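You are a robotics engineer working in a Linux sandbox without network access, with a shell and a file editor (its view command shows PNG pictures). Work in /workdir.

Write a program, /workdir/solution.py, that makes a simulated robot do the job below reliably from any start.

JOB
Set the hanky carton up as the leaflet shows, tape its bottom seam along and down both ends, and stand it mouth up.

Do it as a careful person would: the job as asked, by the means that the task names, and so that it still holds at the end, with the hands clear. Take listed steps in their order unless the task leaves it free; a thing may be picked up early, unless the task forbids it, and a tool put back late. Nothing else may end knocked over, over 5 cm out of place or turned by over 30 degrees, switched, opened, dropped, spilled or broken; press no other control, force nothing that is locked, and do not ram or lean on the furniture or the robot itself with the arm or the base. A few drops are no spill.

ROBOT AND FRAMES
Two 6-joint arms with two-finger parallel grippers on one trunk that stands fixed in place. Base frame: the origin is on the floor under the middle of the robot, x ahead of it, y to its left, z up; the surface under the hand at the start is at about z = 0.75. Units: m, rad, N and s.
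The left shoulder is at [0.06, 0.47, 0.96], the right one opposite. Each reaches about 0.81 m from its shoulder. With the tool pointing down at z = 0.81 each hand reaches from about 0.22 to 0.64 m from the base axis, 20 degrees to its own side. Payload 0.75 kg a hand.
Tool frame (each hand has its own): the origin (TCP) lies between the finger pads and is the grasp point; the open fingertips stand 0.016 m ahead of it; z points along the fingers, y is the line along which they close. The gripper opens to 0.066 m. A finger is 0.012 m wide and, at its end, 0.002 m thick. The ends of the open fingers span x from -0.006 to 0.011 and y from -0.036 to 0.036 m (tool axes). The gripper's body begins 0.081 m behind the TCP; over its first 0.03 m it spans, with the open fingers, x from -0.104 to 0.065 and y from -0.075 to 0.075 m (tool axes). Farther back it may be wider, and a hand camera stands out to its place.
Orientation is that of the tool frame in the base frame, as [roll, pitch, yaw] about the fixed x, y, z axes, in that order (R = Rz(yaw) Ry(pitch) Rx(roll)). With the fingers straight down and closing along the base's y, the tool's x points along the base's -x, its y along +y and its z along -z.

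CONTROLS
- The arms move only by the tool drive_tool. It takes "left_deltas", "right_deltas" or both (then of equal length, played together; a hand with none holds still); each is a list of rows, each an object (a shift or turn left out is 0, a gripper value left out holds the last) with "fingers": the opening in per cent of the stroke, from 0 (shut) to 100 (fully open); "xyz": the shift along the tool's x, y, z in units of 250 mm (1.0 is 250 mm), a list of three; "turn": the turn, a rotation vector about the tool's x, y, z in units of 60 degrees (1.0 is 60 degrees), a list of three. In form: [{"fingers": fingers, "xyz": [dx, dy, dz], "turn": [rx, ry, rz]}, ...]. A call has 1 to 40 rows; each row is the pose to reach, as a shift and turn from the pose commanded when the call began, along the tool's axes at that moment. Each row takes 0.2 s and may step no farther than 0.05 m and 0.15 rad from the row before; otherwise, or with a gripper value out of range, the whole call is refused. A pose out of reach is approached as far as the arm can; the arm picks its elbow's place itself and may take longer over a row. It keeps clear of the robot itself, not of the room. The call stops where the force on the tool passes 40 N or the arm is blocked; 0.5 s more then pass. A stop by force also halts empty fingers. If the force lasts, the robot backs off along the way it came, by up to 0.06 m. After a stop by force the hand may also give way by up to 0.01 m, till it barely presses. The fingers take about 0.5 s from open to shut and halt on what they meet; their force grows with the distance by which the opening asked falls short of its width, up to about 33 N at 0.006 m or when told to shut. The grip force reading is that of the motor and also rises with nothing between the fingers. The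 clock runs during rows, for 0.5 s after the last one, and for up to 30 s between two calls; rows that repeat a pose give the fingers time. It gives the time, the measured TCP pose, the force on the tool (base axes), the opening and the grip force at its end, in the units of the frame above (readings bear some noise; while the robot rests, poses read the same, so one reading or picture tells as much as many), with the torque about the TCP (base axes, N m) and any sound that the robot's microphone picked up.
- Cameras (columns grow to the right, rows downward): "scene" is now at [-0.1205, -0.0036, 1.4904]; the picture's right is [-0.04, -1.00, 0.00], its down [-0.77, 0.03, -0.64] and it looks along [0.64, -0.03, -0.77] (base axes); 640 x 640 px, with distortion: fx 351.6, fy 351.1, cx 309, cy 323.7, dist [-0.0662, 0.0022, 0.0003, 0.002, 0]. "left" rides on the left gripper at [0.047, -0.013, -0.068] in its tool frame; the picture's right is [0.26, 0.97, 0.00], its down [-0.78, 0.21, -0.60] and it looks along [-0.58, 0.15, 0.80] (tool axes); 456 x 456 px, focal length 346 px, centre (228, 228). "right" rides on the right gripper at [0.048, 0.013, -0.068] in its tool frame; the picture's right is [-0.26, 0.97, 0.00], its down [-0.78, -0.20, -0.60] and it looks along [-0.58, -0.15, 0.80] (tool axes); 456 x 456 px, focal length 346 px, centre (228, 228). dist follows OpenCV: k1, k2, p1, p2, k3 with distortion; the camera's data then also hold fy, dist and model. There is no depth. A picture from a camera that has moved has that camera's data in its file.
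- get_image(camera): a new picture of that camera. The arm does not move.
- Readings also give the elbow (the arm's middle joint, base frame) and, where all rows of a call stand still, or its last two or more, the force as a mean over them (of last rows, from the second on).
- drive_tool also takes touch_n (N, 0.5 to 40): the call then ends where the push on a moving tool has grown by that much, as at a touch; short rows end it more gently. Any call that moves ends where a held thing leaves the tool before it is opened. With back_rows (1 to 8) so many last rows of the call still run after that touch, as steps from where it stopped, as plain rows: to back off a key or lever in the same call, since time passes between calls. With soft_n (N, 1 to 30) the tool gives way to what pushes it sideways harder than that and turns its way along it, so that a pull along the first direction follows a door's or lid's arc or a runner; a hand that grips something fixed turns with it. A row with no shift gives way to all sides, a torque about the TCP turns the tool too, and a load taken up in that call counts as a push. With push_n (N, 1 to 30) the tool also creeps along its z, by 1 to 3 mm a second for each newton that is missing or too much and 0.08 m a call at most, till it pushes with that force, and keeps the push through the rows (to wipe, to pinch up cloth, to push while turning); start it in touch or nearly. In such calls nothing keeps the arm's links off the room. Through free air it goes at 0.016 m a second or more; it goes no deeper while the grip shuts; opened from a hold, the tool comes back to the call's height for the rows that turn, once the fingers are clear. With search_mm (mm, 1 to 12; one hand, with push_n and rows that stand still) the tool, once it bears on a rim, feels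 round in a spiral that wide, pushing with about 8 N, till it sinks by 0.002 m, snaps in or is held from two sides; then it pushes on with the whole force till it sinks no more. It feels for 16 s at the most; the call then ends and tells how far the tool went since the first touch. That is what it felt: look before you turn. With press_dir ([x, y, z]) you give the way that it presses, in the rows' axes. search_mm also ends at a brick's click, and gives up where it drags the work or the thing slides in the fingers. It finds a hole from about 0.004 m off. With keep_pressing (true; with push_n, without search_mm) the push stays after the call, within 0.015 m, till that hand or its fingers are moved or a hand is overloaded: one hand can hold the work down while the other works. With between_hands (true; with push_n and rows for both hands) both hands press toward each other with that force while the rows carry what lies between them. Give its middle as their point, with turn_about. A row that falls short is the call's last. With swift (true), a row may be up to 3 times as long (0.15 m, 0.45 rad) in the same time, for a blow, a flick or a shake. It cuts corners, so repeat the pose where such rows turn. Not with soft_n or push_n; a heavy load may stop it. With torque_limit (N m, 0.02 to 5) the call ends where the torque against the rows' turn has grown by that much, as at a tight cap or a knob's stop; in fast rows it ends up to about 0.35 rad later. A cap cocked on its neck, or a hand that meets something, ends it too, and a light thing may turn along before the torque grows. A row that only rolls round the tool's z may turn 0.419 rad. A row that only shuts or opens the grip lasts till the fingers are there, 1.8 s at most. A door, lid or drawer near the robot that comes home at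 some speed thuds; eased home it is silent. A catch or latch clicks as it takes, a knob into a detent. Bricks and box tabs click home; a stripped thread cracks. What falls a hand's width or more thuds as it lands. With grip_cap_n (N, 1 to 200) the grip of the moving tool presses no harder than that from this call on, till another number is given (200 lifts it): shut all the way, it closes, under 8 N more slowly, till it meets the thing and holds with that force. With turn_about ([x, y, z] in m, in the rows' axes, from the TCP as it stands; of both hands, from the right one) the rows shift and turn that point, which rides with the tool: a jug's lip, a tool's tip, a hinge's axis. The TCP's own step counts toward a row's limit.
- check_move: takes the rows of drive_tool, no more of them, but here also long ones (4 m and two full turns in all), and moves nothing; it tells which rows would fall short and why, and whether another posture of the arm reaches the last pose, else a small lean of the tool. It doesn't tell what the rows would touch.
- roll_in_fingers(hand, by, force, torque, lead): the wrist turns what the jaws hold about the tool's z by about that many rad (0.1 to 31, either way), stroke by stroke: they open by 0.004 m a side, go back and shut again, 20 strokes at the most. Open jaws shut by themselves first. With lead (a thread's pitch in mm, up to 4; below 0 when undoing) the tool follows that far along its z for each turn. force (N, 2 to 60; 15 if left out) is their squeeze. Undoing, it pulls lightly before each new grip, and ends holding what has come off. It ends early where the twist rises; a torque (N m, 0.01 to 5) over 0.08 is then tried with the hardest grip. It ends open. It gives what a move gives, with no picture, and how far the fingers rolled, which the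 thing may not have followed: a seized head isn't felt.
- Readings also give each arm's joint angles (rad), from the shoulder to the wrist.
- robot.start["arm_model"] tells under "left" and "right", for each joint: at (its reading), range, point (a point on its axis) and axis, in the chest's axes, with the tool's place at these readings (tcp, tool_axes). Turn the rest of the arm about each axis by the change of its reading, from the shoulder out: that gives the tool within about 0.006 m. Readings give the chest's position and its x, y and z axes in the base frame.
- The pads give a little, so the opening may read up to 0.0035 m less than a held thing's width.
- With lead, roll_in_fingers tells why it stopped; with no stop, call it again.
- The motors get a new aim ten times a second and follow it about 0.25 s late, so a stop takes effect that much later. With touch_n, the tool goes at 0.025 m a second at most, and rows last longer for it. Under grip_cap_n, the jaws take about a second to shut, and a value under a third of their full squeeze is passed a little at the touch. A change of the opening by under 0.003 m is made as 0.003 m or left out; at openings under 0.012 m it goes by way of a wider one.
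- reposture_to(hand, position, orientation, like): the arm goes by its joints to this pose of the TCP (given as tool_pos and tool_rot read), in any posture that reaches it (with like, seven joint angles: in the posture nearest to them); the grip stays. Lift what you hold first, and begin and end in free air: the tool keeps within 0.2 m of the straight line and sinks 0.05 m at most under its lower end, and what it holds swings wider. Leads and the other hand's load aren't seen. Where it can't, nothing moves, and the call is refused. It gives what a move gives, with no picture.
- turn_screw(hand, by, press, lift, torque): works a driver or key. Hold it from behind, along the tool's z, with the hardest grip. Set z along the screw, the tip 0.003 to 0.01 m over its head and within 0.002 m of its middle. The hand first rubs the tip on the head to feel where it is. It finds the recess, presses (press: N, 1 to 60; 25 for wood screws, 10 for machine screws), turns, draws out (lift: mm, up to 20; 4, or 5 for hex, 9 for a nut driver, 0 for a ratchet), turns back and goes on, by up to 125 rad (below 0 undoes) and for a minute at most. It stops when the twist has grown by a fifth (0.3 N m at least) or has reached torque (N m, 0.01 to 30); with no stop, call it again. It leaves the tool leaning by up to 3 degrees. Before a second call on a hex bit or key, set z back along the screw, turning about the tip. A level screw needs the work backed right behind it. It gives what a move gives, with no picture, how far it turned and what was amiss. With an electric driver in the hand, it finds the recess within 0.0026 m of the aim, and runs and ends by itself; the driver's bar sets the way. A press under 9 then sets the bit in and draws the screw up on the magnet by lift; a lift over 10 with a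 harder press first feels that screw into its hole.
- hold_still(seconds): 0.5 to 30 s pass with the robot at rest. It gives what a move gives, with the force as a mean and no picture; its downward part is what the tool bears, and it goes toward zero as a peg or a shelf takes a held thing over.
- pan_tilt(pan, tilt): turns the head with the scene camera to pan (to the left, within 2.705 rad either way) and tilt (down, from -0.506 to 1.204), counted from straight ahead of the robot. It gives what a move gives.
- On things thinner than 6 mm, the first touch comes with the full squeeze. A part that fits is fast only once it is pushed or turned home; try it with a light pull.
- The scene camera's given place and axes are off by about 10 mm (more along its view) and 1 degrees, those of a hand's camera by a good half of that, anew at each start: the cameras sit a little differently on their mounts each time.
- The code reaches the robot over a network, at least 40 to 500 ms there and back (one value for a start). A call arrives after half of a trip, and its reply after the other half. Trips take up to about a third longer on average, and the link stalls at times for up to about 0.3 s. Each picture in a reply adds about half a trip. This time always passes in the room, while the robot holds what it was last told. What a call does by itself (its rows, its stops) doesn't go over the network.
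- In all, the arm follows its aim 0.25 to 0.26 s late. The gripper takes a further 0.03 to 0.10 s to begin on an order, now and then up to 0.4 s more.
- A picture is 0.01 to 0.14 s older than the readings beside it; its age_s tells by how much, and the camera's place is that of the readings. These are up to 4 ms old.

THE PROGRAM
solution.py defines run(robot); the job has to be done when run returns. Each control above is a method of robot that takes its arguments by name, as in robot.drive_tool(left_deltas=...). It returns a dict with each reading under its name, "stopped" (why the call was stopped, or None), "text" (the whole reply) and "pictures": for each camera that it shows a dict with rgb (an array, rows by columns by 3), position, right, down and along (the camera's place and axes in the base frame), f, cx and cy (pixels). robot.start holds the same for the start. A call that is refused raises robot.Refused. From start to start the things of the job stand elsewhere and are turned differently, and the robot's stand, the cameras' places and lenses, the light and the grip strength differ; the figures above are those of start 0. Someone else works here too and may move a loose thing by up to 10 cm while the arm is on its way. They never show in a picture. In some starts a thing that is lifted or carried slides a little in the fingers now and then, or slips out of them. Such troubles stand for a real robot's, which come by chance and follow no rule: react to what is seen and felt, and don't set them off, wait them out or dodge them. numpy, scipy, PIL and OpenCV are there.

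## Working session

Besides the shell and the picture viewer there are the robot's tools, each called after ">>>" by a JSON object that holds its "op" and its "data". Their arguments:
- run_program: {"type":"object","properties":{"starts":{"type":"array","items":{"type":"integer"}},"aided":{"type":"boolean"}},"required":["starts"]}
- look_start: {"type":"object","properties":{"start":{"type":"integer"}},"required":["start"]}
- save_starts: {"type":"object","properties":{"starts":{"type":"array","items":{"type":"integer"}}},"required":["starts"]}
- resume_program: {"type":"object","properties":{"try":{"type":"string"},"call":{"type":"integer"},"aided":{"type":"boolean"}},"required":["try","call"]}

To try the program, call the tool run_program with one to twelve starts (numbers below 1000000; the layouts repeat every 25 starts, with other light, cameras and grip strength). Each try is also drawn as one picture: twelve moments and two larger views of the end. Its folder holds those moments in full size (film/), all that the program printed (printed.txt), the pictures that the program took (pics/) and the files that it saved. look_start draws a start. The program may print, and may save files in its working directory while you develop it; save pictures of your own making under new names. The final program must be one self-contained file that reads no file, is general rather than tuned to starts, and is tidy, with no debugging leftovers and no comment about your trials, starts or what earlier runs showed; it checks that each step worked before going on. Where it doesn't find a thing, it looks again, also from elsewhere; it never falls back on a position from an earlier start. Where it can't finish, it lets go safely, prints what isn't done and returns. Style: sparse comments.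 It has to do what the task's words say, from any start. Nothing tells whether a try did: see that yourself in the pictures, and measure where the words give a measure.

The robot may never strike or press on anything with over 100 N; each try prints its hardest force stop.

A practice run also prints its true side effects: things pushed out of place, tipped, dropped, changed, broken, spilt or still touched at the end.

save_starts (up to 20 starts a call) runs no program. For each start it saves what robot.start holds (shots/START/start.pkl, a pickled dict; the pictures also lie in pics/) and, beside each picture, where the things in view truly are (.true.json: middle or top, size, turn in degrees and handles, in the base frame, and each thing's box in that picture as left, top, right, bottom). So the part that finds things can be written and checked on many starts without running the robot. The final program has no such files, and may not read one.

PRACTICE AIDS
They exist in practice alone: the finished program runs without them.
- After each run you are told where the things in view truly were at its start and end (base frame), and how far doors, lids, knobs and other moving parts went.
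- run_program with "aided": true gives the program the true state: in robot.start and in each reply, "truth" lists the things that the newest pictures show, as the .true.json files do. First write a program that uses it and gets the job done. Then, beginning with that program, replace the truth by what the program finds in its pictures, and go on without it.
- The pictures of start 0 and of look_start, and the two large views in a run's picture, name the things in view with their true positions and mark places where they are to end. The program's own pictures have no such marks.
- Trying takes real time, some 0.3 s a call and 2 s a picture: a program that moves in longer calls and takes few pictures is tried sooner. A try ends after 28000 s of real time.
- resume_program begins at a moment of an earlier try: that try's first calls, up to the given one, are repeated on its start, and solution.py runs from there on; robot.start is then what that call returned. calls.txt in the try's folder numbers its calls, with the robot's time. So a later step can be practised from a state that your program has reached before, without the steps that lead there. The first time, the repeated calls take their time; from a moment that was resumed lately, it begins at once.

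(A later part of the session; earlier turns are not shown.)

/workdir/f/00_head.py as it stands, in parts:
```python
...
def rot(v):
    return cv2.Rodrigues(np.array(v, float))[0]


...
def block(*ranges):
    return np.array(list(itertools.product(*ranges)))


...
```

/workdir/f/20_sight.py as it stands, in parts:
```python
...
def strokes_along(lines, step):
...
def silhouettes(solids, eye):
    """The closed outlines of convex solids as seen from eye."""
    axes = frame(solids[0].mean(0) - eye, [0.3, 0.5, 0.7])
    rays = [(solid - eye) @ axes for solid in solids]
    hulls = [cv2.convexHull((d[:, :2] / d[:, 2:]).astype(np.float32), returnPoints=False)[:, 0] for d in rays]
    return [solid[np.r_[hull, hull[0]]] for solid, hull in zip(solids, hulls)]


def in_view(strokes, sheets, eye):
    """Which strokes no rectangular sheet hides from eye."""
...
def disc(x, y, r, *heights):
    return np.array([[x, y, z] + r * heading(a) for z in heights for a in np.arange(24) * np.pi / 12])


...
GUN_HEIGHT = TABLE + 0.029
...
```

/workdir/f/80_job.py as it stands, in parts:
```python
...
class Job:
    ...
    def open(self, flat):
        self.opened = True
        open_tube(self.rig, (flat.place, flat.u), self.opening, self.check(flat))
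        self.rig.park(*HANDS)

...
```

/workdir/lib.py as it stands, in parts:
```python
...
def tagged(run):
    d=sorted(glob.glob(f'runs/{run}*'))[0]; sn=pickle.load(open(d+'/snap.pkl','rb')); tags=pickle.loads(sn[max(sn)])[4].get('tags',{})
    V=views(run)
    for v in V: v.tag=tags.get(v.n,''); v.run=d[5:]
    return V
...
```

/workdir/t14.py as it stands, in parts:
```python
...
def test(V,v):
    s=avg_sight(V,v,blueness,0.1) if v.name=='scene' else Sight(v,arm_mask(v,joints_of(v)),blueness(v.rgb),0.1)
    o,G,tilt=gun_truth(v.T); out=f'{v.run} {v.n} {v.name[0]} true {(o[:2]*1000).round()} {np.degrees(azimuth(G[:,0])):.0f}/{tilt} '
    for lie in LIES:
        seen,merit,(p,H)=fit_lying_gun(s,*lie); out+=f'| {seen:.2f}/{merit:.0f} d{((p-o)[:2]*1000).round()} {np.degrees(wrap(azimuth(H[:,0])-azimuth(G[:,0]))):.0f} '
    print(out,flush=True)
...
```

```bash
cd /workdir && cat f/80_job.py f/30_eyes.py
```

```text
# ---------------------------------------------------------------- the job

def withdraw(rig, *hands):
    """Lets go, backs off along the fingers and parks, as far as each is possible."""
    rig.relax(*hands)
    rig.load.update({h: EMPTY for h in hands})
    with contextlib.suppress(Trouble):
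        rig.move({h: rig.aim[h] for h in hands}, {h: min(rig.width(h) + 0.03, OPEN) for h in hands})
        rig.move({h: rig.by(h, 0.03 * Z - 0.05 * rig.aim[h][1][:, 2]) for h in hands}, step=0.015)
    with contextlib.suppress(Trouble):
        rig.park(*hands)
        for h in hands:
            rig.reposture(h, PARKED)


def stands_at(carton, place, u):
    return norm(carton.place - place) < 0.04 and norm(carton.u - u) < 0.22


class Job:
    def __init__(self, rig):
        self.rig, self.eyes = rig, Eyes(rig)
        edge = self.front = self.eyes.table_edge()
        self.turning, opening, folding, self.end = (np.array([max(least, edge + depth), y, TABLE]) for depth, least, y in (
            (0.13, 0.36, 0), (0.15, 0.435, 0.01), (0.097, 0.4, 0), (0.12, 0.42, 0.03)))
        self.opening, self.folding = (opening, -Y), (folding, heading(rad(-92)))
        bearing = np.arccos((max(0.395, edge + 0.1) - SHOULDER['right'][0]) / 0.502)
        self.taping = np.r_[SHOULDER['right'][:2], TABLE] + 0.502 * heading(bearing), heading(bearing - rad(89))
        self.spare = np.array([edge + 0.2, -0.45, GUN_HEIGHT]), rot(Z * rad(20))
        self.carton = self.home = self.rest = None
        self.opened, self.creased, self.taped, self.strips = False, False, False, 0

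    def check(self, carton):
        return lambda: self.eyes.confirm_carton(carton)

    def handy_gun(self):
        """Where the gun lies, after it has been laid right if it lay awkwardly."""
        rest = self.rest or self.spare
        for _ in range(5):
            pose = self.eyes.gun()
            if handy(*pose, self.carton):
                return pose
            grasp = end_grasp(*pose, self.carton)
            if grasp:
                right_gun(self.rig, *grasp, rest)
            else:
                pull_gun(self.rig, pose[0], rest[0])
        raise Trouble('the tape gun does not come to lie right')

    def grasp_gun(self):
        pose = self.handy_gun()
        over_gun(self.rig, *pose)
        self.eyes.confirm_gun(*pose)
        self.home, self.rest = self.home or pose, self.rest or pose
        take_gun(self.rig, *pose)
        return pose

    def shift_gun(self, origin, G):
        rig, self.rest = self.rig, (origin, G)
        if skew(*self.grasp_gun()) * skew(origin, G) < 0:
            rig.move({'right': rig.by('right', 0.14 * Z)}, step=0.02)
            over_gun(rig, origin, G)
        else:
            rig.move({'right': rig.by('right', 0.045 * Z)}, step=0.015)
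        lay_gun(rig, origin, G)

    def clear_gun(self, flat):
        """Lays the gun aside, out of the hands' way."""
        origin, G = self.eyes.gun()
        for y in np.arange(-0.4, -0.52, -0.015):
            aside = np.array([min(origin[0], 0.52), y, origin[2]])
            turned = rot(Z * (azimuth(aside - SHOULDER['right']) + np.copysign(rad(20), skew(origin, G))))
            if gun_gap(aside, turned, flat.place, flat.u) > 0.03:
                break
        self.shift_gun(aside, turned)

    def return_gun(self):
        for _ in range(3):
            origin, G = self.eyes.gun()
            if norm(origin - self.home[0] + (G - self.home[1]) @ HANDLE) < 0.022 and abs(rvec(G @ self.home[1].T)[2]) < 0.35:
                return
            self.shift_gun(*self.home)
        raise Trouble('the tape gun is not back in its place')

    def drag(self, flat):
        drag_flat(self.rig, flat.place, flat.u, self.turning, self.front, self.check(flat))
        self.rig.park(*HANDS)

    def open(self, flat):
        self.opened = True
        open_tube(self.rig, (flat.place, flat.u), self.opening, self.check(flat))
        self.rig.park(*HANDS)

    def stand(self, tube):
        stand_up(self.rig, tube.place + (SHORT / 2 + 0.003) * Z, tube.u, *self.folding, self.check(tube))
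        let_go(self.rig, 'right', -Y)

    def slide(self, box):
        goal = self.taping if self.creased else self.folding
        self.rig.park('right')
        hold_back(self.rig, 'left', box.place, box.u, self.check(box))
        carry(self.rig, 'left', (box.place, box.u), goal)
        let_go(self.rig, 'left', goal[1])

    def fold_left(self, box):
        hold_short(self.rig, 'right', box.place, box.u, self.check(box))
        box = self.eyes.again(box)
        fold_first(self.rig, box.place, box.u)
        let_go(self.rig, 'right', box.u)

    def fold_right(self, box):
        hold_back(self.rig, 'left', box.place, box.u, self.check(box))
        fold_second(self.rig, box.place, box.u)
        let_go(self.rig, 'left', box.u)

    def crease(self, box):
        crease_shorts(self.rig, box.place, box.u, self.check(box))
        self.creased = True

    def fold_longs(self, box):
        fold_long(self.rig, box.place, box.u, self.check(box))

    def shift(self, box):
        beside_corners(self.rig, box.place, box.u)
        self.eyes.confirm_carton(box)
        lift_box(self.rig, (box.place, diagonal(box.u)), (self.taping[0], diagonal(self.taping[1])), False)

    def tape_seam(self, box):
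        rig, eyes = self.rig, self.eyes
        rig.park('right')
        hold_lid(rig, box.place, box.u, self.check(box))
        box = eyes.carton(CLOSED, FOLDED)
        if min(box.flaps) < 75 and not self.strips:
            raise Trouble('the long flaps are not held shut')
        self.grasp_gun()
        raise_gun(rig, box.place, box.u)
        held = eyes.held_gun()
        self.strips += 1
        tape(rig, box.place, box.u, held)
        self.taped = True
        over_gun(rig, *self.rest)
        lay_gun(rig, *self.rest)

    def inspect(self, sound):
        if not sound and self.strips < 3:
            self.taped = False
            raise Trouble('the tape does not run along the seam and down both ends')
        if not sound:
            print('Not done: the tape does not run along the whole seam and down both ends.')

    def flip(self, box):
        eyes, place, u = self.eyes, box.place, box.u
        self.inspect(eyes.seam_is_taped(place, u) and eyes.tail_is_long('scene', place, -u))
        beside_corners(self.rig, place, u)
        eyes.confirm_carton(box)
        self.inspect(eyes.tail_is_long('right', place, u))
        lift_box(self.rig, (place, diagonal(u)), (self.end, heading(rad(-84))), True)

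    def next_step(self, carton):
        """What the carton needs next, and the shapes to look for after that."""
        front, right, back, left = carton.flaps
        same = carton.rest, 88, tuple(carton.flaps)
        if carton.rest == 'lying':
            if carton.shear > 20:
                return self.stand, STANDING, TUBE
            origin, G = self.eyes.gun()
            if origin[1] > self.taping[0][1] - 0.235:
                return self.clear_gun, FLAT
            free = gun_gap(origin, G, carton.place, carton.u) > 0.068 and can_open(carton.place, carton.u, self.front)
            return (self.open, TUBE, FLAT) if free else (self.drag, FLAT)
        if self.taped:
            return self.flip, UPRIGHT, CLOSED
        if self.strips or min(front, back) > 24:
            return (self.tape_seam, CLOSED) if stands_at(carton, *self.taping) else (self.shift, same)
        if not stands_at(carton, *(self.taping if self.creased else self.folding)):
            return self.slide, same
        if self.creased:
            return self.fold_longs, FOLDED
        return (self.fold_left, ONE_IN) if left < 30 else (self.fold_right, TWO_IN) if right < 30 else (self.crease, CREASED)

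    def recover(self):
        """Gets both hands clear; a gun that is still held goes back to where it lay."""
        rig = self.rig
        for _ in range(3):
            if rig.load['right'] is EMPTY or rig.width('right') < 0.012:
                break
            rig.relax('right')
            with contextlib.suppress(Trouble):
                rig.move({'right': rig.by('right', 0.05 * Z + 0.07 * unit(SHOULDER['right'] - rig.aim['right'][0]))}, step=0.012)
                withdraw(rig, 'left')
                p, R = rig.aim['right']
                rig.move({'right': (np.array([p[0], min(p[1], -0.2), max(p[2], 1.08)]), R)}, step=0.012)
                over_gun(rig, *self.rest)
                lay_gun(rig, *self.rest)
        withdraw(rig, *HANDS)

    def work(self):
        """Looks at the carton and does what it needs next, until it stands mouth up."""
        shapes, tries = self.possible(), collections.Counter()
        while True:
            try:
                carton = self.carton = self.eyes.carton(*shapes)
                if carton.rest == 'mouth up':
                    return self.return_gun()
                step, *shapes = self.next_step(carton)
                tries[step] += 1
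                if tries[step] > 7:
                    break
                step(carton)
            except Trouble as trouble:
                tries['again'] += 1
                if tries['again'] > 12:
                    raise
                print(f'Looking again, since {trouble}.')
                self.recover()
                shapes = self.possible()
        raise Trouble('a step does not have its effect')

    def possible(self):
        if self.taped:
            return CLOSED, UPRIGHT
        return (FOLDED, CREASED, CLOSED) if self.creased else SHAPES[:5] if self.opened else (FLAT,)


def run(robot):
    rig, job = Rig(robot), None
    try:
        rig.calibrate()
        job = Job(rig)
        job.work()
        print('The carton is set up, taped and stands mouth up.')
    except Trouble as trouble:
        print(f'Not done: the carton is not taped and stood mouth up with the gun put back, since {trouble}.')
        if job is None:
            return withdraw(rig, *HANDS)
        job.recover()
        if job.home:
            with contextlib.suppress(Trouble):
                job.return_gun()
            job.recover()


FLAT, TUBE = ('lying', 2, (0, 0, 0, 0)), ('lying', 86, (0, 0, 0, 0))
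STANDING, ONE_IN, TWO_IN, CREASED, FOLDED, CLOSED = (('bottom up', 88, flaps) for flaps in (
    (0, 0, 0, 0), (0, 0, 0, 54), (0, 54, 0, 54), (0, 90, 0, 90), (45, 90, 45, 90), (90, 90, 90, 90)))
UPRIGHT = ('mouth up', 89, (90, 90, 90, 90))
SHAPES = (FLAT, TUBE, STANDING, ONE_IN, TWO_IN, CREASED, FOLDED, CLOSED, UPRIGHT)
NEAR = grid((0.33, 0.56), (-0.2, 0.15), 0.008), rad(np.arange(-130, -14, 5))
WIDE = grid((0.26, 0.68), (-0.42, 0.34), 0.01)


class Eyes:
    """Finds things with the head's camera."""

    def __init__(self, rig):
        self.rig = rig

    def sights(self, layers=tones, least=0.03, hands=()):
        """Looks from one direction after the other; a few pictures are averaged against the grain."""
        for camera, gaze in [('scene', gaze) for gaze in GAZES] + [(h, GAZES[0]) for h in hands]:
            self.rig.gaze(*gaze)
            views = [self.rig.look(camera) for _ in range(3)]
            hidden = arm_mask(views[0], {h: self.rig.joints(h) for h in HANDS})
            yield Sight(views[0], hidden, layers(np.mean([view.rgb for view in views], 0)), least)

    def table_edge(self):
        """The farthest line that runs across nearly all of the near side."""
        xs = np.arange(0.17, 0.37, 0.002)
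        line = strokes_along([np.array([[0, -0.45, TABLE], [0, 0.35, TABLE]])], 0.01)[:80].reshape(10, 8, 2, 3)
        for sight in self.sights():
            found = [sight.match(line @ rot(Z * a) + xs[:, None, None, None, None] * X) for a in rad(np.arange(-3, 3.1, 0.5))]
            found = np.sort(found)[..., :7].mean(2).max(0)
            edges = xs[(found == maximum_filter(found, 7)) & (found > 7)]
            if len(edges):
                return edges[-1]
        raise Trouble("the table's edge is not to be seen")

    def carton(self, *shapes):
        """The carton in the best fitting of the given shapes."""
        for sight in self.sights():
            for wide in (False, True)[shapes[0] == FLAT:]:
                fits = [fit_carton(sight, shape, *((WIDE, rad(np.arange(-160, 200 if shape[0] == 'lying' else 20, 5))) if wide else NEAR))
                        for shape in shapes]
                best = max(fits, key=lambda fit: fit.merit)
                if best.seen > (0.22 if wide else 0.26) and best.merit > 55:
                    return best
        raise Trouble('the carton is not to be seen as it should be')

    def gun(self):
        """The lying gun's origin and axes; the parked hand can look behind the carton."""
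        best, rough = (0.4, None), None
        for sight in self.sights(blueness, 0.1, ['right']):
            seen, _, pose = max((fit_lying_gun(sight, *lie) for lie in LIES), key=lambda fit: fit[1])
            if seen > 0.45:
                return pose
            best, rough = max(best, (seen, pose), key=lambda fit: fit[0]), propped_gun(sight.view) or rough
        if not (best[1] or rough):
            raise Trouble('the tape gun is not to be seen')
        return best[1] or rough

    def held_gun(self):
        """The gun's origin and axes in the tool frame."""
        p, R = self.rig.pose('right')
        for sight in self.sights():
            seen, (origin, G) = fit_held_gun(sight, p + R @ HELD[0], R @ HELD[1])
            if seen > 0.22 and norm(origin + G @ HANDLE - p) < 0.015:
                return (origin - p) @ R, R.T @ G
        raise Trouble('the tape gun sits badly in the hand')

    def again(self, old):
        return self.carton((old.rest, old.shear, tuple(old.flaps)))

    def confirm_carton(self, old):
        new = self.again(old)
        if norm(new.place - old.place) > 0.013 or norm(new.u - old.u) > 0.1:
            raise Trouble('the carton has moved')

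    def confirm_gun(self, origin, G):
        new = self.gun()
        if norm(new[0] - origin) > 0.008 or np.abs(new[1] - G).max() > 0.08:
            raise Trouble('the tape gun has moved')

    def tail_is_long(self, camera, place, out):
        first, second = tape_contrast(self.rig.look(camera), np.r_[place[:2], LID] + 0.108 * out, -Z, np.cross(Z, out), 2)
        return first > 0.07 and second > 0.4 * first

    def seam_is_taped(self, place, u):
        return np.sum(tape_contrast(self.rig.look('scene'), np.r_[place[:2], LID] - 0.1 * u, u, np.cross(Z, u), 10) > 0.05) >= 8
```

```bash
cd /workdir && cat f/20_sight.py; cat m/k.py; cat m/a.py
```

```text
# ---------------------------------------------------------------- fitting outlines to pictures

DIRECTIONS = 12


def arm_mask(view, joints):
    """True where the arms may hide the room."""
    mask = np.zeros(view.rgb.shape[:2], np.uint8)
    for hand, q in joints.items():
        p, R, _ = fk(hand, q)
        parts = [p + part @ R.T for part in HAND_PARTS + [np.r_[HAND_PARTS[0], block((-0.02, 0.02), (-0.055, 0.055), (-0.06, -0.08))]]]
        links = np.array([fk(hand, q[:k])[0] for k in (2, 4)])
        parts += [t * links[0] + (1 - t) * links[1] + block(*[(-0.03, 0.03)] * 3) for t in np.linspace(0, 1, 12) if view.name != hand]
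        for uv in map(view.project, parts):
            if uv.min() > -1e4:
                cv2.fillConvexPoly(mask, cv2.convexHull(uv.astype(np.int32)), 1)
    return cv2.dilate(mask, np.ones((5, 5)))


def tones(rgb):
    """Brightness, warmth and greenness on a log scale."""
    mix = np.array([[0.33, 0.33, 0.33], [1.2, 0, -1.2], [-0.8, 1.6, -0.8]], np.float32)
    return np.log(rgb.astype(np.float32) + 0.12 * float(np.percentile(rgb, 90))) @ mix.T


def blueness(rgb):
    warmth = tones(rgb)[..., 1]
    return np.clip(np.median(warmth[200:450, 150:550]) - warmth, 0.3, 1.6)


class Sight:
    """How surely a picture shows an edge, by direction and pixel: sharp for fitting, soft for searching."""

    def __init__(self, view, hidden, layers, least=0.03):
        self.view, self.hidden = view, hidden
        y, x = np.mgrid[-7:8, -7:8]
        power = []
        for a in np.arange(DIRECTIONS) * np.pi / DIRECTIONS:
            along, across = x * np.cos(a) + y * np.sin(a), y * np.cos(a) - x * np.sin(a)
            kernel = across * np.exp(-0.5 * ((along / 2.6) ** 2 + (across / 0.85) ** 2))
            power.append((cv2.filter2D(layers, -1, 2 * kernel / np.abs(kernel).sum()).reshape(*hidden.shape, -1) ** 2).sum(2))
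        noise = 9 * np.median(np.array(power)[:, ::3, ::3]) + least ** 2
        self.sharp, self.soft = [], []
        for k, p in enumerate(power):
            a = k * np.pi / DIRECTIONS
            sides = [cv2.warpAffine(p, np.array([[1, 0, -s * np.sin(a)], [0, 1, s * np.cos(a)]]), p.shape[::-1]) for s in (1, -1)]
            edge = (p >= np.maximum(*sides)) * p / (p + noise + 4 * power[k - DIRECTIONS // 2]) * (hidden == 0)
            edge = edge.astype(np.float32) * max(abs(np.sin(a)), abs(np.cos(a))) ** -1
            clutter = cv2.GaussianBlur(edge, (0, 0), 7)
            self.sharp.append(2.8 * (cv2.GaussianBlur(edge, (0, 0), 1.0) - clutter))
            self.soft.append(8 * (cv2.GaussianBlur(edge, (0, 0), 2.4) - clutter))
        self.sharp, self.soft = np.array(self.sharp + self.sharp[:1]), np.array(self.soft + self.soft[:1])

    def match(self, strokes, soft=False, order=1):
        """The length of edge, in pixels, that is found along short strokes (..., n, 2, 3)."""
        uv = self.view.project(strokes)
        middle, d = (uv[..., 0, :] + uv[..., 1, :]) / 2, uv[..., 1, :] - uv[..., 0, :]
        where = [np.arctan2(d[..., 1], d[..., 0]) % np.pi * DIRECTIONS / np.pi, middle[..., 1], middle[..., 0]]
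        return (map_coordinates(self.soft if soft else self.sharp, where, order=order) * np.hypot(d[..., 0], d[..., 1])).sum(-1)

    def rate(self, strokes):
        """The share of an outline that is seen, and its merit; strokes that fall on each other count once."""
        uv = self.view.project(strokes)
        middle, d = uv.mean(1), uv[:, 1] - uv[:, 0]
        length = norm(d, axis=1) + 1e-6
        along, across = d / length[:, None], d[:, ::-1] * [1, -1] / length[:, None]
        ahead, aside = (middle @ axis.T - (middle * axis).sum(1) for axis in (along, across))
        overlap = np.clip((length[:, None] + length) / 2 - np.abs(ahead), 0, np.minimum(length[:, None], length)) / length
        weight = 1 / np.maximum((overlap * np.exp(-(aside / 2.5) ** 2) * (along @ along.T) ** 16).sum(0), 1)
        found = self.match(strokes[:, None]) @ weight
        clear = (length * map_coordinates(1 - self.hidden, middle.T[::-1], order=0)) @ weight
        return found / (clear + 20), found - 0.15 * clear

    def search(self, strokes_at, spots, yaws, keep=6):
        """The best few stands (x, y, yaw) of an outline on a grid of spots (rows, columns, 3)."""
        scores = np.array([self.match(strokes_at(yaw) + spots[:, :, None, None], True, 0) for yaw in yaws])
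        peaks = np.argwhere(scores == maximum_filter(scores, 5))
        peaks = sorted(peaks, key=lambda k: -scores[tuple(k)])[:keep]
        return [np.r_[spots[i, j, :2], yaws[k]] for k, i, j in peaks]

    def refine(self, strokes_of, start, steps, doubt=np.inf, soft=(True, False)):
        x = np.zeros(len(start))
        for blurred in soft:
            cost = lambda x: np.sum((x / doubt) ** 2) - self.match(strokes_of(start + x * steps), blurred)
            simplex = x + np.eye(len(x) + 1, len(x), -1) * (1 if blurred else 0.5)
            x = minimize(cost, x, method='Nelder-Mead', options={'initial_simplex': simplex, 'xatol': 0.03, 'fatol': 0.05}).x
        return start + x * steps


def grid(x, y, step):
    return np.stack(np.broadcast_arrays(np.arange(*x, step)[:, None], np.arange(*y, step), 0), -1)


def strokes_along(lines, step):
    strokes = []
    for line in lines:
        for a, b in zip(line, line[1:]):
            t = np.linspace(0, 1, int(norm(b - a) / step + 0.01) + 2)[:, None]
            strokes.append(np.stack([a + t[:-1] * (b - a), a + t[1:] * (b - a)], 1))
    return np.vstack(strokes)


def silhouettes(solids, eye):
    """The closed outlines of convex solids as seen from eye."""
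    axes = frame(solids[0].mean(0) - eye, [0.3, 0.5, 0.7])
    rays = [(solid - eye) @ axes for solid in solids]
    hulls = [cv2.convexHull((d[:, :2] / d[:, 2:]).astype(np.float32), returnPoints=False)[:, 0] for d in rays]
    return [solid[np.r_[hull, hull[0]]] for solid, hull in zip(solids, hulls)]


def in_view(strokes, sheets, eye):
    """Which strokes no rectangular sheet hides from eye."""
    points = strokes.mean(1)[:, None]
    origin, a, b = sheets[:, 0], sheets[:, 1] - sheets[:, 0], sheets[:, 3] - sheets[:, 0]
    normal, ray = np.cross(a, b), (eye - points) / norm(eye - points, axis=-1, keepdims=True)
    t = ((origin - points) * normal).sum(-1) / ((ray * normal).sum(-1) + 1e-12)
    hit = points + t[..., None] * ray - origin
    inside = [np.abs((hit * side).sum(-1) / (side * side).sum(-1) - 0.5) < 0.5 for side in (a, b)]
    return ~((t > 0.001) & inside[0] & inside[1]).any(1)


# ---------------------------------------------------------------- the carton and the gun

Carton = collections.namedtuple('Carton', 'rest shear flaps place u seen merit')


def carton_sheets(shear, flaps):
    """Walls, flaps and label in the carton's own axes: x along the long walls, y toward the mouth, z toward the label.
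    The bottom flaps' angles go front, right, back, left."""
    long, short = 0.1065 * X, 0.0722 * np.array([np.cos(rad(shear)), 0, np.sin(rad(shear))])
    corners, sheets = np.array([-long - short, long - short, long + short, short - long]), []
    for k, (a, b, angle) in enumerate(zip(corners, np.roll(corners, -1, 0), flaps)):
        along, half = unit(b - a), 0.0555 - 0.003 * (k % 2)
        sheets.append([a - half * Y, b - half * Y, b + half * Y, a + half * Y])
        a, b = a + 0.002 * along, b - 0.002 * along
        bent = np.sin(rad(angle)) * np.cross(along, Y) - np.cos(rad(angle)) * Y
        for hinge, reach in ((half * Y, FLAP * Y), (-half * Y, (FLAP + 0.0015) * bent)):
            sheets.append([a + hinge, a + hinge + reach, b + hinge + reach, b + hinge])
    label = short + block((-0.088, 0.012), (-0.0365, 0.0365), (0.002,))
    return np.array(sheets + [label[[0, 1, 3, 2]], label[[3, 2, 0, 1]]])


def carton_pose(rest, x):
    """The middle and the axes of a carton that lies, stands bottom up or stands mouth up at x = (x, y, yaw, shear)."""
    u = heading(x[2])
    mouth, height = {'lying': (np.cross(Z, u), 0.002 + 0.0722 * np.sin(rad(x[3]))), 'bottom up': (-Z, 0.1255), 'mouth up': (Z, 0.057)}[rest]
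    return np.array([x[0], x[1], TABLE + height]), np.array([u, mouth, np.cross(u, mouth)]).T


def carton_strokes(rest, x, flaps, step, eye=None):
    """The carton's edges; with an eye, also which of them it can see."""
    middle, axes = carton_pose(rest, x)
    sheets = middle + carton_sheets(x[3], flaps) @ axes.T
    strokes = strokes_along(sheets, step)
    return strokes if eye is None else (strokes, in_view(strokes, sheets, eye))


def fit_carton(sight, shape, spots, yaws):
    """Fits a shape (rest, shear, flaps) to a picture; the flaps are taken as expected unless the picture clearly differs."""
    (rest, shear, expected), eye, centre = shape, sight.view.p, spots.mean((0, 1))

    def visible(x, flaps, step=0.009):
        strokes, shown = carton_strokes(rest, x, flaps, step, eye)
        return strokes[shown]

    def polish(x, flaps):
        shown = carton_strokes(rest, x, flaps, 0.009, eye)[1]
        steps = [0.005, 0.005, 0.03, 3 * (shear > 5)]
        return sight.refine(lambda x: carton_strokes(rest, x, flaps, 0.009)[shown], x, steps, np.array([99, 99, 99, 1.4]))

    def merit(x, flaps):
        return sight.rate(visible(x, flaps))[1] - 15 * np.sum(np.abs(flaps - expected) > 9) - ((x[3] - shear) / 4) ** 2

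    flaps = np.array(expected)
    stands = sight.search(lambda yaw: visible([*centre[:2], yaw, shear], flaps, 0.03) - centre, spots, yaws)
    x = max((polish(np.r_[stand, shear], flaps) for stand in stands), key=lambda x: merit(x, flaps))
    if rest == 'bottom up' and min(expected) < 80:
        for k in (1, 3, 0, 2):
            tries = [np.where(np.arange(4) == k, angle, flaps) for angle in range(-12, 100 if k % 2 else 70, 3)]
            flaps = max(tries, key=lambda flaps: merit(x, flaps))
        x = polish(x, flaps)
    return Carton(rest, x[3], flaps, np.r_[x[:2], TABLE], heading(x[2]), sight.rate(visible(x, flaps))[0], merit(x, flaps))


def disc(x, y, r, *heights):
    return np.array([[x, y, z] + r * heading(a) for z in heights for a in np.arange(24) * np.pi / 12])


GUN_BLUE = [disc(0, 0, 0.036, 0.025), block((-0.188, -0.064), (-0.0365, -0.0155), (-0.013, 0.015))]
GUN_REST = [disc(0, 0, 0.053, -0.024, 0.024), disc(0, 0, 0.053, 0.024), disc(0.1055, -0.06, 0.012, -0.024, 0.024),
            np.array([[x, y, z] for x, y in ((-0.07, 0.025), (-0.07, -0.037), (0.115, -0.066), (0.03, 0.025)) for z in (-0.029, -0.026)])]
GUN_HEIGHT = TABLE + 0.029
GUN_SPOTS = grid((0.22, 0.8), (-0.68, 0.2), 0.008)
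HUB_UNDER = disc(0, 0, 0.036, -0.025)
LIES = (np.eye(3), GUN_BLUE), (rot(Y * rad(-4)) @ np.diag([1, -1, -1]), [HUB_UNDER[HUB_UNDER[:, 1] > 0.025], GUN_BLUE[1]])


def fit_lying_gun(sight, lie, blue):
    """Finds the blue parts of a gun that lies on the given side; gives their share seen, their merit and the gun's origin and axes."""
    def outline(x, step=0.008):
        origin, G = np.array([x[0], x[1], GUN_HEIGHT]), rot(Z * x[2]) @ lie
        return origin, G, strokes_along(silhouettes(blue, (sight.view.p - origin) @ G), step) @ lie.T

    def placed(x, local):
        return [x[0], x[1], GUN_HEIGHT] + local @ rot(Z * x[2]).T

    centre, fits = GUN_SPOTS.mean((0, 1)), []
    for x in sight.search(lambda yaw: placed([0, 0, yaw], outline([*centre[:2], yaw], 0.025)[2]), GUN_SPOTS, rad(np.arange(-180, 180, 8)), 4):
        local = outline(x)[2]
        x = sight.refine(lambda x: placed(x, local), x, [0.005, 0.005, 0.05])
        fits.append((*sight.rate(placed(x, local)), outline(x)[:2]))
    return max(fits, key=lambda fit: fit[1])


def propped_gun(view):
    """Takes the largest blue patch for the handle of a gun that stands on edge or leans; gives a raised pose, or None."""
    spots = GUN_SPOTS + (GUN_HEIGHT + 0.026) * Z
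    blue = cv2.remap(blueness(view.rgb), view.project(spots).astype(np.float32), None, cv2.INTER_LINEAR) > 0.9
    patches = cv2.connectedComponents(blue.astype(np.uint8))[1]
    points = spots[blue & (patches == np.argmax(np.bincount(patches[blue], minlength=1)))]
    if len(points) > 12:
        axis = np.linalg.svd(points - points.mean(0))[2][0]
        G = frame(Z, axis * np.sign(axis @ (points.mean(0) - SHOULDER['right'])))
        return points.mean(0) + G @ [0.15, -HANDLE[1], 0], G


def fit_held_gun(sight, origin, G):
    """Starts from where the gun should be; it may have turned between the fingers."""
    def moved(x):
        turned = G @ rot(x[3:])
        return origin + G @ (HANDLE + x[:3]) - turned @ HANDLE, turned

    def strokes(x):
        origin, turned = moved(x)
        return origin + local @ turned.T

    local = strokes_along(silhouettes(GUN_BLUE + GUN_REST, (sight.view.p - origin) @ G), 0.008)
    tries = block(np.arange(-0.016, 0.017, 0.004), (0,), np.arange(-0.012, 0.013, 0.004), (0,), rad(np.arange(-12, 31, 2)), (0,))
    x = tries[np.argmax(sight.match(np.array([strokes(x) for x in tries]), True, 0))]
    for soft in (True, False):
        local = strokes_along(silhouettes(GUN_BLUE + GUN_REST, (sight.view.p - moved(x)[0]) @ moved(x)[1]), 0.008)
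        x = sight.refine(strokes, x, [0.003] * 3 + [0.02] * 3, np.array([3, 0.3, 3, 0.5, 3, 0.5]), (soft,))
    return sight.rate(strokes(x))[0], moved(x)


def tape_contrast(view, start, along, across, pieces):
    """For each 2 cm of a strip, how much its colour differs from the card on both sides."""
    a, b = np.meshgrid(np.linspace(-0.06, 0.06, 61), np.linspace(0.004, 0.016, 7))
    points = start + (b + 0.02 * np.arange(pieces)[:, None, None])[..., None] * along + a[..., None] * across
    patch = cv2.remap(view.rgb, view.project(points).astype(np.float32).reshape(-1, 61, 2), None, cv2.INTER_LINEAR)
    colour = tones(patch).reshape(pieces, 7, 61, 3).mean(1) * [0.5, 1, 1]
    return max((np.min([norm(np.median(colour[:, k + 11:k + 32], 1) - colour[:, k + side:k + side + 6].mean(1), axis=1)
                        for side in (1, 37)], 0) for k in range(18)), key=np.sum)
class Dropped(Exception): pass
def gt(tag):
    RIG[0].look('scene'); t=TRUTH['blue tape gun']; log('say',tag,mm(t['centre']),t['yaw'],t['tilt'],mm(t['handles'][0]))
def drop(j,frac):
    rig=j.rig; rig.move({'right': rig.by('right', 0.14 * Z)}, step=0.02); d=rig.drive
    def cut(paths,grip=None,**k):
        d({h:p[:max(1,int(len(p)*frac))] for h,p in paths.items()}); raise Dropped
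    rig.drive=cut; place,u=j.carton.place,j.carton.u
    pose = on_seam(place, u, HELD, -END - 0.03, 0.03, -35)
    try: rig.swing({'right': pose}, via={'right': [pose[0] + 0.04 * u - 0.03 * np.cross(Z, u)]})
    except Dropped: pass
    finally: del rig.drive
    rig.load['right']=EMPTY; rig.grip('right',OPEN); rig.wait(1); withdraw(rig,'right'); gt('landed')
def main(robot):
    j=resumed(robot); rig=j.rig; rig.park(*HANDS); j.carton=j.eyes.carton(FOLDED); j.spare=np.array([j.front + 0.2, -0.45, GUN_HEIGHT]), rot(Z * rad(20))
    for frac in FRACS:
        for k in range(3):
            try: j.grasp_gun(); break
            except Trouble as e: log('say trouble',e); j.recover()
        else: return
        if frac:
            try: drop(j,frac)
            except Trouble as e: log('say trouble',e); j.recover()
FRACS=(0.45,0.75,0.3,0.85,0.55,0.95,0)
def main(robot):
    real_run(robot)
```

```bash
cd /workdir && cat t16.py; echo ------; cat t14.py; echo ------; cat lib.py | head -80; ls runs | tail -12
```

```text
from lib import *
for run,ns in (('094',(223,227,231,236)),('093',(308,321)),('092_start120',(36,))):
    D={v.n:v for v in tagged(run)}
    for n in ns:
        v=D[n]; r=propped_gun(v); t=v.T['blue tape gun']
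        print(run,n,r and (((r[0]+r[1]@[-0.15,-0.026,0]-t['handles'][0])*1000).round(),round(np.degrees(azimuth(r[1][:,0]))),t['yaw']))
------
from lib import *
import time
def gun_truth(T):
    t=T['blue tape gun']; G=rot(Z*rad(t['yaw']))@(np.diag([1,-1,-1]) if t['tilt']>90 else np.eye(3)); return np.array(t['centre'])+G@[0.035,0.0095,0],G,t['tilt']
def test(V,v):
    s=avg_sight(V,v,blueness,0.1) if v.name=='scene' else Sight(v,arm_mask(v,joints_of(v)),blueness(v.rgb),0.1)
    o,G,tilt=gun_truth(v.T); out=f'{v.run} {v.n} {v.name[0]} true {(o[:2]*1000).round()} {np.degrees(azimuth(G[:,0])):.0f}/{tilt} '
    for lie in LIES:
        seen,merit,(p,H)=fit_lying_gun(s,*lie); out+=f'| {seen:.2f}/{merit:.0f} d{((p-o)[:2]*1000).round()} {np.degrees(wrap(azimuth(H[:,0])-azimuth(G[:,0]))):.0f} '
    print(out,flush=True)
if __name__=='__main__':
  for run in sys.argv[1:]:
    V=tagged(run)
    L=[v for v in V if v.tag in('gun','failed gun')]
    for v in (L[:1]+L[-1:] if run not in('080_start111',) else L[3:4]): test(V,v)
------
import glob,pickle,sys
exec(''.join(open(f).read() for f in sorted(glob.glob('/workdir/f/[0-8]*.py'))))
np.set_printoptions(precision=3,suppress=True,linewidth=200)
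def views(run):
    d=sorted(glob.glob('runs/*'))[-1] if run=='last' else sorted(glob.glob(f'runs/{run}*'))[0]
    out=[]
    for n,vd,T,H in pickle.load(open(d+'/views.pkl','rb')):
        v=View.__new__(View); v.__dict__.update(vd); v.n,v.T,v.H=n,T,H; out.append(v)
    return out
def crop(v,P,r,S=500,lines=(),gain=None):
    x,y=v.project(np.array(P)); k=S/(2*r)
    M=np.array([[k,0,S/2-k*x],[0,k,S/2-k*y]])
    im=cv2.warpAffine(v.rgb,M,(S,S),flags=cv2.INTER_CUBIC)
    g=gain or 235/np.percentile(v.rgb,99)
    im=(255*np.clip(im*g/255,0,1)**0.7).astype(np.uint8)
    for L in lines:
        uv=v.project(np.array(L))*k+M[:,2]
        cv2.polylines(im,[np.round(uv*16).astype(np.int32)],False,(255,0,0),1,cv2.LINE_AA,4)
    cv2.putText(im,str(v.n),(3,14),0,0.5,(255,255,0),1)
    return im
def save(ims,cols,f='v/a.png'):
    h=max(i.shape[0] for i in ims); w=max(i.shape[1] for i in ims)
    ims=[np.pad(i,((0,h-i.shape[0]),(0,w-i.shape[1]),(0,0))) for i in ims]
    while len(ims)%cols: ims.append(np.zeros_like(ims[0]))
    cv2.imwrite(f,np.vstack([np.hstack(ims[i:i+cols]) for i in range(0,len(ims),cols)])[...,::-1])
import json
def shot(n):
    st=pickle.load(open(f'shots/{n}/start.pkl','rb')); tr=json.load(open(glob.glob(f'shots/{n}/pics/*scene*.true.json')[0]))
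    v=View(st['pictures']['scene'],'scene'); v.n=n; v.T={t['name']:t for t in (tr if isinstance(tr,list) else tr['things'])}; return v
def top(v,z=0.75,x=(0.15,0.85),y=(-0.6,0.5),px=0.003):
    xs,ys=np.arange(x[1],x[0],-px),np.arange(y[1],y[0],-px); P=np.stack(np.broadcast_arrays(xs[:,None],ys[None],z),-1)
    im=cv2.remap(v.rgb,v.project(P).astype(np.float32),None,cv2.INTER_LINEAR)
    return (255*np.clip(im*(235/np.percentile(v.rgb,99))/255,0,1)**0.7).astype(np.uint8)
def upright(v,P,r,S):
    d=v.project(np.array(P)+0.01*Z)-v.project(np.array(P)); im=crop(v,P,r*1.45,int(S*1.45)); n=im.shape[0]
    M=cv2.getRotationMatrix2D((n/2,n/2),np.degrees(np.arctan2(d[0],-d[1])),1); M[:,2]-=(n-S)/2
    im=cv2.warpAffine(im,M,(S,S)); cv2.putText(im,str(v.n),(3,14),0,0.5,(255,255,0),1); return im
def truth(n):
    T={}
    for f in glob.glob(f'/workdir/shots/{n}/pics/*.true.json'):
        tr=json.load(open(f)); T.update({t['name']:t for t in (tr if isinstance(tr,list) else tr['things'])})
    return T
def flat_truth(T):
    if 'hanky carton' in T:
        t=T['hanky carton']; u=heading(rad(t['yaw'])); return np.array(t['centre'])+0.07*u,t['yaw']
    t=T['hanky carton back wall']; u=np.cross(-unit(t['axis']),Z); return np.array(t['centre'])-0.07*u,np.degrees(azimuth(u))
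def tagged(run):
    d=sorted(glob.glob(f'runs/{run}*'))[0]; sn=pickle.load(open(d+'/snap.pkl','rb')); tags=pickle.loads(sn[max(sn)])[4].get('tags',{})
    V=views(run)
    for v in V: v.tag=tags.get(v.n,''); v.run=d[5:]
    return V
def true_carton(T):
    t=T['hanky carton back wall']; v=-unit(t['axis']); u=unit(np.subtract(t['pivot'],t['centre'])); u=unit(u-v*(u@v)); n=np.cross(u,v)
    W=rad(180-t['now']); return np.array(t['centre'])-0.0715*(np.cos(W)*u+np.sin(W)*n),u,v,np.degrees(W)
def joints_of(v):
    return {h:posture(h,v.H[h][0],1) for h in HANDS}
def draw(v,P,r,S,strokes,mask=None):
    w=View.__new__(View); w.__dict__.update(v.__dict__)
    if mask is not None: w.rgb=v.rgb.copy(); w.rgb[mask>0]=w.rgb[mask>0]*[0.6,0.6,0.6]+[0,0,60]
    return crop(w,P,r,S,[s for s in strokes])
def avg_sight(V,v,layers=tones,least=0.03):
    S=[w for w in V if w.name=='scene' and v.n-3<w.n<=v.n]
    return Sight(v,arm_mask(v,joints_of(v)),layers(np.mean([w.rgb for w in S],0)),least)
092_start123
092_start124
092_start127
092_start130
092_start132
092_start140
092_start142
093_start124
094_start124
095_start124
096_start124
097_start124
```

```bash
cd /workdir && cat f/10_rig.py
```

```text
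# ---------------------------------------------------------------- the robot

SURVEY = {'left': [[0.4, 0.3, 1.4, 0.6, 1.4, 0.3], [0.8, -0.1, 2.2, 1.0, 0.5, 0.1], [0.8, -0.4, 2.3, -0.9, 0.4, 0.6],
                   [0.9, 0.1, 1.4, -1.0, 1.6, -0.2], [1.2, -0.1, 2.0, -1.1, 1.2, -0.9], [1.0, 0.0, 1.6, -0.9, 0.9, -1.9],
                   [0.5, -0.8, 2.3, -0.5, 0.4, -2.4], [0.2, 0.0, 1.4, 0.9, 1.7, -0.4]],
          'right': [[1.1, -0.4, 2.2, -0.4, 0.6, 1.4], [0.9, -0.05, 2.1, -0.3, 0.6, 1.0], [1.0, 0.0, 1.8, -1.1, 0.9, -1.9],
                    [0.2, -0.9, 2.4, 0.0, 0.4, -1.6], [0.3, 0.4, 1.3, 0.6, 1.6, -0.6], [0.7, -0.1, 2.3, 2.1, 0.7, -0.8],
                    [0.5, 0.4, 2.0, 2.3, 1.4, -0.4], [0.1, 0.2, 2.5, 2.1, 1.2, 0.4]]}
GAZES = ((-0.1, 0.9), (-0.45, 0.85), (0.25, 0.85))
PARKED = np.array([0.15, -0.05, 1.45, 0.3, 1.5, 0.0])
DECKS = np.array([[0.18, 0.83], [0.205, 0.8]])
HAND_PARTS = [block((-0.003, 0.003), (-0.036, 0.036), (0, TIP)), block((-0.037, 0.022), (-0.076, 0.076), (-0.08, -0.105)),
              block((-0.115, -0.03), (-0.022, 0.022), (-0.095, -0.145)), block((0.02, 0.062), (-0.026, 0.026), (-0.07, -0.09)),
              block((-0.03, 0.03), (-0.03, 0.03), (-0.1, -0.2))]
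HULL = np.vstack(HAND_PARTS)
EMPTY = (0, np.zeros(3), TIP * Z)


def displaced(hand, pose, q, offsets):
    p0, R0, _ = fk(hand, q)
    p1, R1, _ = fk(hand, q + offsets)
    return pose[0] + p1 - p0, R1 @ R0.T @ pose[1]


def joint_step(hand, q, shift, spin):
    J = fk(hand, q)[2] * np.c_[[1, 1, 1, 0.2, 0.2, 0.2]]
    return J.T @ np.linalg.solve(J @ J.T + 3e-4 * np.eye(6), np.r_[shift, 0.2 * spin])


def off_trunk(p, R):
    """The room between a hand and the robot's own base."""
    return ((p + HULL @ R.T)[:, None, [0, 2]] - DECKS).max(2).min()


def reachable(poses, margin=0.012, room=0.004):
    return all(left > margin and any(map(allowed, qs)) and off_trunk(*poses[h]) > room
               for h, (qs, left) in ((h, postures(h, *pose)) for h, pose in poses.items()))


def thinned(hand, path):
    """Tool poses along a fine joint path, one for each row."""
    poses, out, last = [fk(hand, q)[:2] for q in path], [], 0
    for k in range(1, len(path) - 1):
        a, b = poses[last], poses[k + 1]
        if norm(b[0] - a[0]) > 0.04 or norm(rvec(b[1] @ a[1].T)) > 0.13 or np.abs(path[k + 1] - path[last]).max() > 0.18:
            out.append(poses[k])
            last = k
    return out + poses[-1:]


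class Rig:
    """Both arms, moved and read in true base coordinates."""

    def __init__(self, robot):
        self.robot, self.reply = robot, robot.start
        self.error = {'left': np.zeros(12), 'right': np.zeros(12), 'scene': np.zeros(6)}
        self.sent, self.sag = {h: self.told(h) for h in HANDS}, {h: FIRST_SAG for h in HANDS}
        self.aim, self.trim, self.push, self.drag = {}, {}, {}, {}
        self.load = {h: EMPTY for h in HANDS}
        self.heard, self.head = [], None
        self.relax(*HANDS)

    def told(self, hand):
        return np.array(self.reply[hand + '_tool_pos']), Rotation.from_euler('xyz', self.reply[hand + '_tool_rot']).as_matrix()

    def told_joints(self, hand):
        return np.delete(self.reply[hand + '_joint angles'], 2)

    def joints(self, hand):
        return self.told_joints(hand) + self.error[hand][6:]

    def pose(self, hand):
        return displaced(hand, self.told(hand), self.told_joints(hand), self.error[hand][6:])

    def force(self, hand):
        return np.array(self.reply[hand + '_force'])

    def width(self, hand):
        return self.reply[hand + '_width']

    def look(self, camera):
        data = self.robot.get_image(camera=camera)['pictures'][camera]
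        return View(data, camera, self.told_joints(camera) if camera in HANDS else None).correct(self.error[camera])

    def gaze(self, pan, tilt):
        if self.head != (pan, tilt):
            self.reply, self.head = self.robot.pan_tilt(pan=pan, tilt=tilt), (pan, tilt)

    def wait(self, seconds):
        self.reply = self.robot.hold_still(seconds=seconds)

    def drive(self, paths, grip=None, push=None, **options):
        """Plays a list of poses for each hand while its push changes to the given force."""
        n, told = max(map(len, paths.values())), {}
        for h, path in paths.items():
            forces = np.linspace(self.push[h], (push or {}).get(h, np.zeros(3)), n + 1)[1:]
            last, told[h], self.push[h] = ik(h, *self.aim[h], self.joints(h)), [self.sent[h]], forces[-1]
            for pose, force in zip(path + path[-1:] * (n - len(path)), forces):
                q = ik(h, *pose, last)
                self.drag[h] = np.clip(self.drag[h] + wrap(q - last) / 0.006, -1, 1)
                self.trim[h] = self.trim[h] * np.exp(-norm(fk(h, last)[0] - pose[0]) / 0.05)
                weight, middle, nose = self.load[h]
                wrench = np.r_[force + weight * Z, np.cross(pose[1] @ nose, force) + np.cross(pose[1] @ middle, weight * Z)]
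                lead = self.trim[h] + self.sag[h] + FRICTION * self.drag[h] + wrench @ fk(h, q)[2] / STIFFNESS
                told[h].append(displaced(h, pose, q, lead - self.error[h][6:]))
                last = q
        rows = {h: [] for h in paths}
        for k in range(n):
            parts = max(len(between(*told[h][k:k + 2], 0.048, 0.145)) for h in paths)
            for h in paths:
                rows[h] += between(*told[h][k:k + 2], n=parts)
        for k in range(0, len(next(iter(rows.values()))), 40):
            self.send({h: r[k:k + 40] for h, r in rows.items()}, grip, options)
        self.aim.update({h: path[-1] for h, path in paths.items()})

    def send(self, rows, grip, options):
        deltas = {}
        for h, poses in rows.items():
            p0, R0 = self.sent[h]
            width = grip.get(h) if isinstance(grip, dict) else grip
            fingers = {} if width is None else {'fingers': float(np.clip(100 * width / OPEN, 0, 100))}
            deltas[h + '_deltas'] = [{'xyz': ((p - p0) @ R0 / 0.25).tolist(), 'turn': (rvec(R0.T @ R) / rad(60)).tolist(), **fingers}
                                     for p, R in poses]
        self.reply = self.robot.drive_tool(**deltas, **options)
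        text = self.reply['text']
        self.heard += re.findall(r'\w+', ' '.join(re.findall('heard: (.*)', text)))
        self.sent.update({h: poses[-1] for h, poses in rows.items()})
        if 'left the tool' in text:
            self.load['right'] = EMPTY
        if self.reply['stopped'] or 'as far as the arm can' in text:
            self.restart(*rows)
            raise Trouble(self.reply['stopped']) if self.reply['stopped'] else OutOfReach('a pose is out of reach')

    def move(self, ways, grip=None, step=0.04, passes=0, **options):
        """Straight moves through the given poses, the hands in step; the soft joints' lag is trimmed out, except along a push."""
        ways = {h: [self.aim[h]] + (w if isinstance(w, list) else [w]) for h, w in ways.items()}
        paths = {h: [] for h in ways}
        for k in range(max(map(len, ways.values())) - 1):
            legs = {h: (w[min(k, len(w) - 1)], w[min(k + 1, len(w) - 1)]) for h, w in ways.items()}
            n = max(len(between(*leg, step)) for leg in legs.values())
            for h, leg in legs.items():
                paths[h] += between(*leg, n=n)
        for _ in range(passes + 1):
            self.drive(paths, grip, **options)
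            worst = 0
            for h in ways:
                (p, R), force = self.pose(h), self.push[h]
                lag = self.aim[h][0] - p
                lag -= force * (lag @ force) / (force @ force + 1e-6)
                change = joint_step(h, self.joints(h), lag, rvec(self.aim[h][1] @ R.T))
                self.drag[h] = np.clip(self.drag[h] + change / 0.01, -1, 1)
                self.trim[h], worst = np.clip(self.trim[h] + 0.7 * change, -0.05, 0.05), max(worst, norm(lag))
            if worst < 0.002:
                break
            paths = {h: [self.aim[h]] for h in ways}

    def lower(self, hand, pose):
        """Goes down to a pose unless something is felt on the way; tells whether it got there."""
        with contextlib.suppress(Trouble):
            self.move({hand: pose}, step=0.008, touch_n=12)
        return self.pose(hand)[0][2] < pose[0][2] + 0.008

    def by(self, hand, shift):
        return self.aim[hand][0] + shift, self.aim[hand][1]

    def relax(self, *hands):
        for h in hands:
            self.aim[h], self.push[h] = self.pose(h), np.zeros(3)
            self.trim[h], self.drag[h] = np.zeros((2, 6))

    def restart(self, *hands):
        """The commanded pose has become the measured one, which has sagged already."""
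        for h in hands:
            self.sent[h], self.sag[h] = self.told(h), FULL_SAG
        self.relax(*hands)

    def grip(self, hand, width, **options):
        self.reply = self.robot.drive_tool(**{hand + '_deltas': [{'fingers': 100 * width / OPEN}]}, **options)
        return self.width(hand)

    def swing(self, goals, grip=None, via=None, bend=1):
        """Free moves to postures or poses: the wrist goes by its joints, the tool along a line through the via points."""
        paths, ends = {}, {}
        for h, goal in goals.items():
            start = ik(h, *self.aim[h], self.joints(h))
            ends[h] = posture(h, goal, bend) if isinstance(goal, tuple) else np.array(goal, float)
            line = np.array([self.aim[h][0], *(via or {}).get(h, []), fk(h, ends[h])[0]])
            gone = np.r_[0, np.cumsum(norm(np.diff(line, axis=0), axis=1) + 1e-6)]
            q, fine = start, [start]
            for t in np.linspace(0, 1, 161)[1:-1]:
                q = np.r_[q[:3], (start + t * (ends[h] - start))[3:]]
                for _ in range(2):
                    p, _, J = fk(h, q)
                    J = J[:3, :3]
                    q[:3] += J.T @ np.linalg.solve(J @ J.T + 1e-4 * np.eye(3), [np.interp(t * gone[-1], gone, c) for c in line.T] - p)
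                fine.append(q)
            paths[h], self.trim[h] = thinned(h, fine + [ends[h]]), np.zeros(6)
        with contextlib.suppress(OutOfReach):
            self.drive(paths, grip)
        for h, q in ends.items():
            p, R = paths[h][-1]
            if np.abs(self.joints(h) - q).max() > 0.6 or norm(self.pose(h)[0] - p) > 0.04 or norm(self.aim[h][0] - p) > 1e-6:
                high = p + np.clip(1.02 - p[2], 0, 0.12) * Z, R
                self.reposture(h, ik(h, *high, q) if reachable({h: high}) else q)
                self.move({h: (p, R)}, grip, step=0.025)

    def reposture(self, hand, q):
        told = q - self.error[hand][6:]
        p, R, _ = fk(hand, told)
        try:
            self.reply = self.robot.reposture_to(hand=hand, position=p.tolist(), like=np.insert(told, 2, 0).tolist(),
                                                 orientation=Rotation.from_matrix(R).as_euler('xyz').tolist())
        except self.robot.Refused as refusal:
            raise Trouble(str(refusal))
        self.restart(hand)

    def park(self, *hands):
        self.swing({h: PARKED for h in hands}, via={h: [np.r_[self.aim[h][0][:2], max(1.06, self.aim[h][0][2])]] for h in hands})
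        for h in hands:
            if abs(self.pose(h)[0][2] - self.aim[h][0][2]) > 0.0065:
                self.reposture(h, PARKED)

    def calibrate(self):
        """Shows the room to all three cameras until enough of its spots agree."""
        views = []
        for gaze in GAZES:
            self.gaze(*gaze)
            for left, right in zip(*SURVEY.values()):
                self.swing({'left': left, 'right': right}, OPEN)
                views += [self.look(h) for h in HANDS]
            self.park(*HANDS)
            views.append(self.look('scene'))
            self.error, agree = fit_errors(views)
            self.relax(*HANDS)
            if agree['scene'] > 25 and min(agree[h] for h in HANDS) > 200:
                return
        raise Trouble('the cameras do not agree on where things are')
```

```bash
cd /workdir && cp -r f f_old6 && python3 - <<'E'
import re
p='f/20_sight.py'; s=open(p).read()
s=s.replace("""        origin, G = np.array([x[0], x[1], GUN_HEIGHT]), rot(Z * x[2]) @ lie
        return origin, G, strokes_along(silhouettes(blue, (sight.view.p - origin) @ G), step) @ lie.T
""","""        origin, G = np.array([x[0], x[1], GUN_HEIGHT]), rot(Z * x[2]) @ lie
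        eye = (sight.view.p - origin) @ G
        strokes = strokes_along(silhouettes(blue, eye), step)
        return origin, G, strokes[in_view(strokes, PLATE, eye)] @ lie.T
""")
s=s.replace("HUB_UNDER = disc(","PLATE = block((-0.075, 0.04), (-0.045, 0.025), (-0.029,))[None, [0, 1, 3, 2]]\nHUB_UNDER = disc(")
open(p,'w').write(s)
E
cat > t17.py <<'E'
from lib import *
from t14 import test
import sys
for run in sys.argv[1:]:
    V=tagged(run)
    L=[v for v in V if v.tag in('gun','failed gun') and 'blue tape gun' in v.T]
    for v in L:
        t=v.T['blue tape gun']
        if t['tilt']>20 or run.startswith('097'): test(V,v)
E
timeout 550 python3 t17.py 097 093 2>&1 | head -40
```

```text
097_start124 240 r true [ 551. -301.] 157/90 | 0.18/11 d[242. -93.] 177 | 0.26/20 d[ 227. -124.] 166 
097_start124 264 r true [ 467. -322.] 179/176 | 0.41/68 d[283.  -7.] 179 | 0.52/81 d[1. 1.] 0 
097_start124 280 r true [ 467. -322.] 179/176 | 0.47/138 d[  8. -51.] -1 | 0.38/101 d[ -5. -20.] 0 
097_start124 300 r true [ 467. -322.] 179/176 | 0.41/67 d[283.  -6.] 179 | 0.55/93 d[2. 1.] 0 
097_start124 320 s true [ 441. -468.] -53/176 | 0.55/89 d[44. 42.] 2 | 0.79/112 d[8. 4.] 1 
093_start124 266 s true [ 648. -402.] -114/176 | 0.32/36 d[ 85. 235.] -176 | 0.54/58 d[ 4. -1.] -1 
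093_start124 321 r true [ 631. -389.] -167/171 | 0.19/11 d[157.  88.] 179 | 0.29/30 d[151.  32.] 179 
093_start124 341 r true [ 631. -389.] -167/171 | 0.20/13 d[157.  88.] 179 | 0.29/32 d[151.  32.] 179 
093_start124 361 r true [ 631. -389.] -167/171 | 0.19/11 d[158.  88.] 179 | 0.28/29 d[148.  32.] 179 
```

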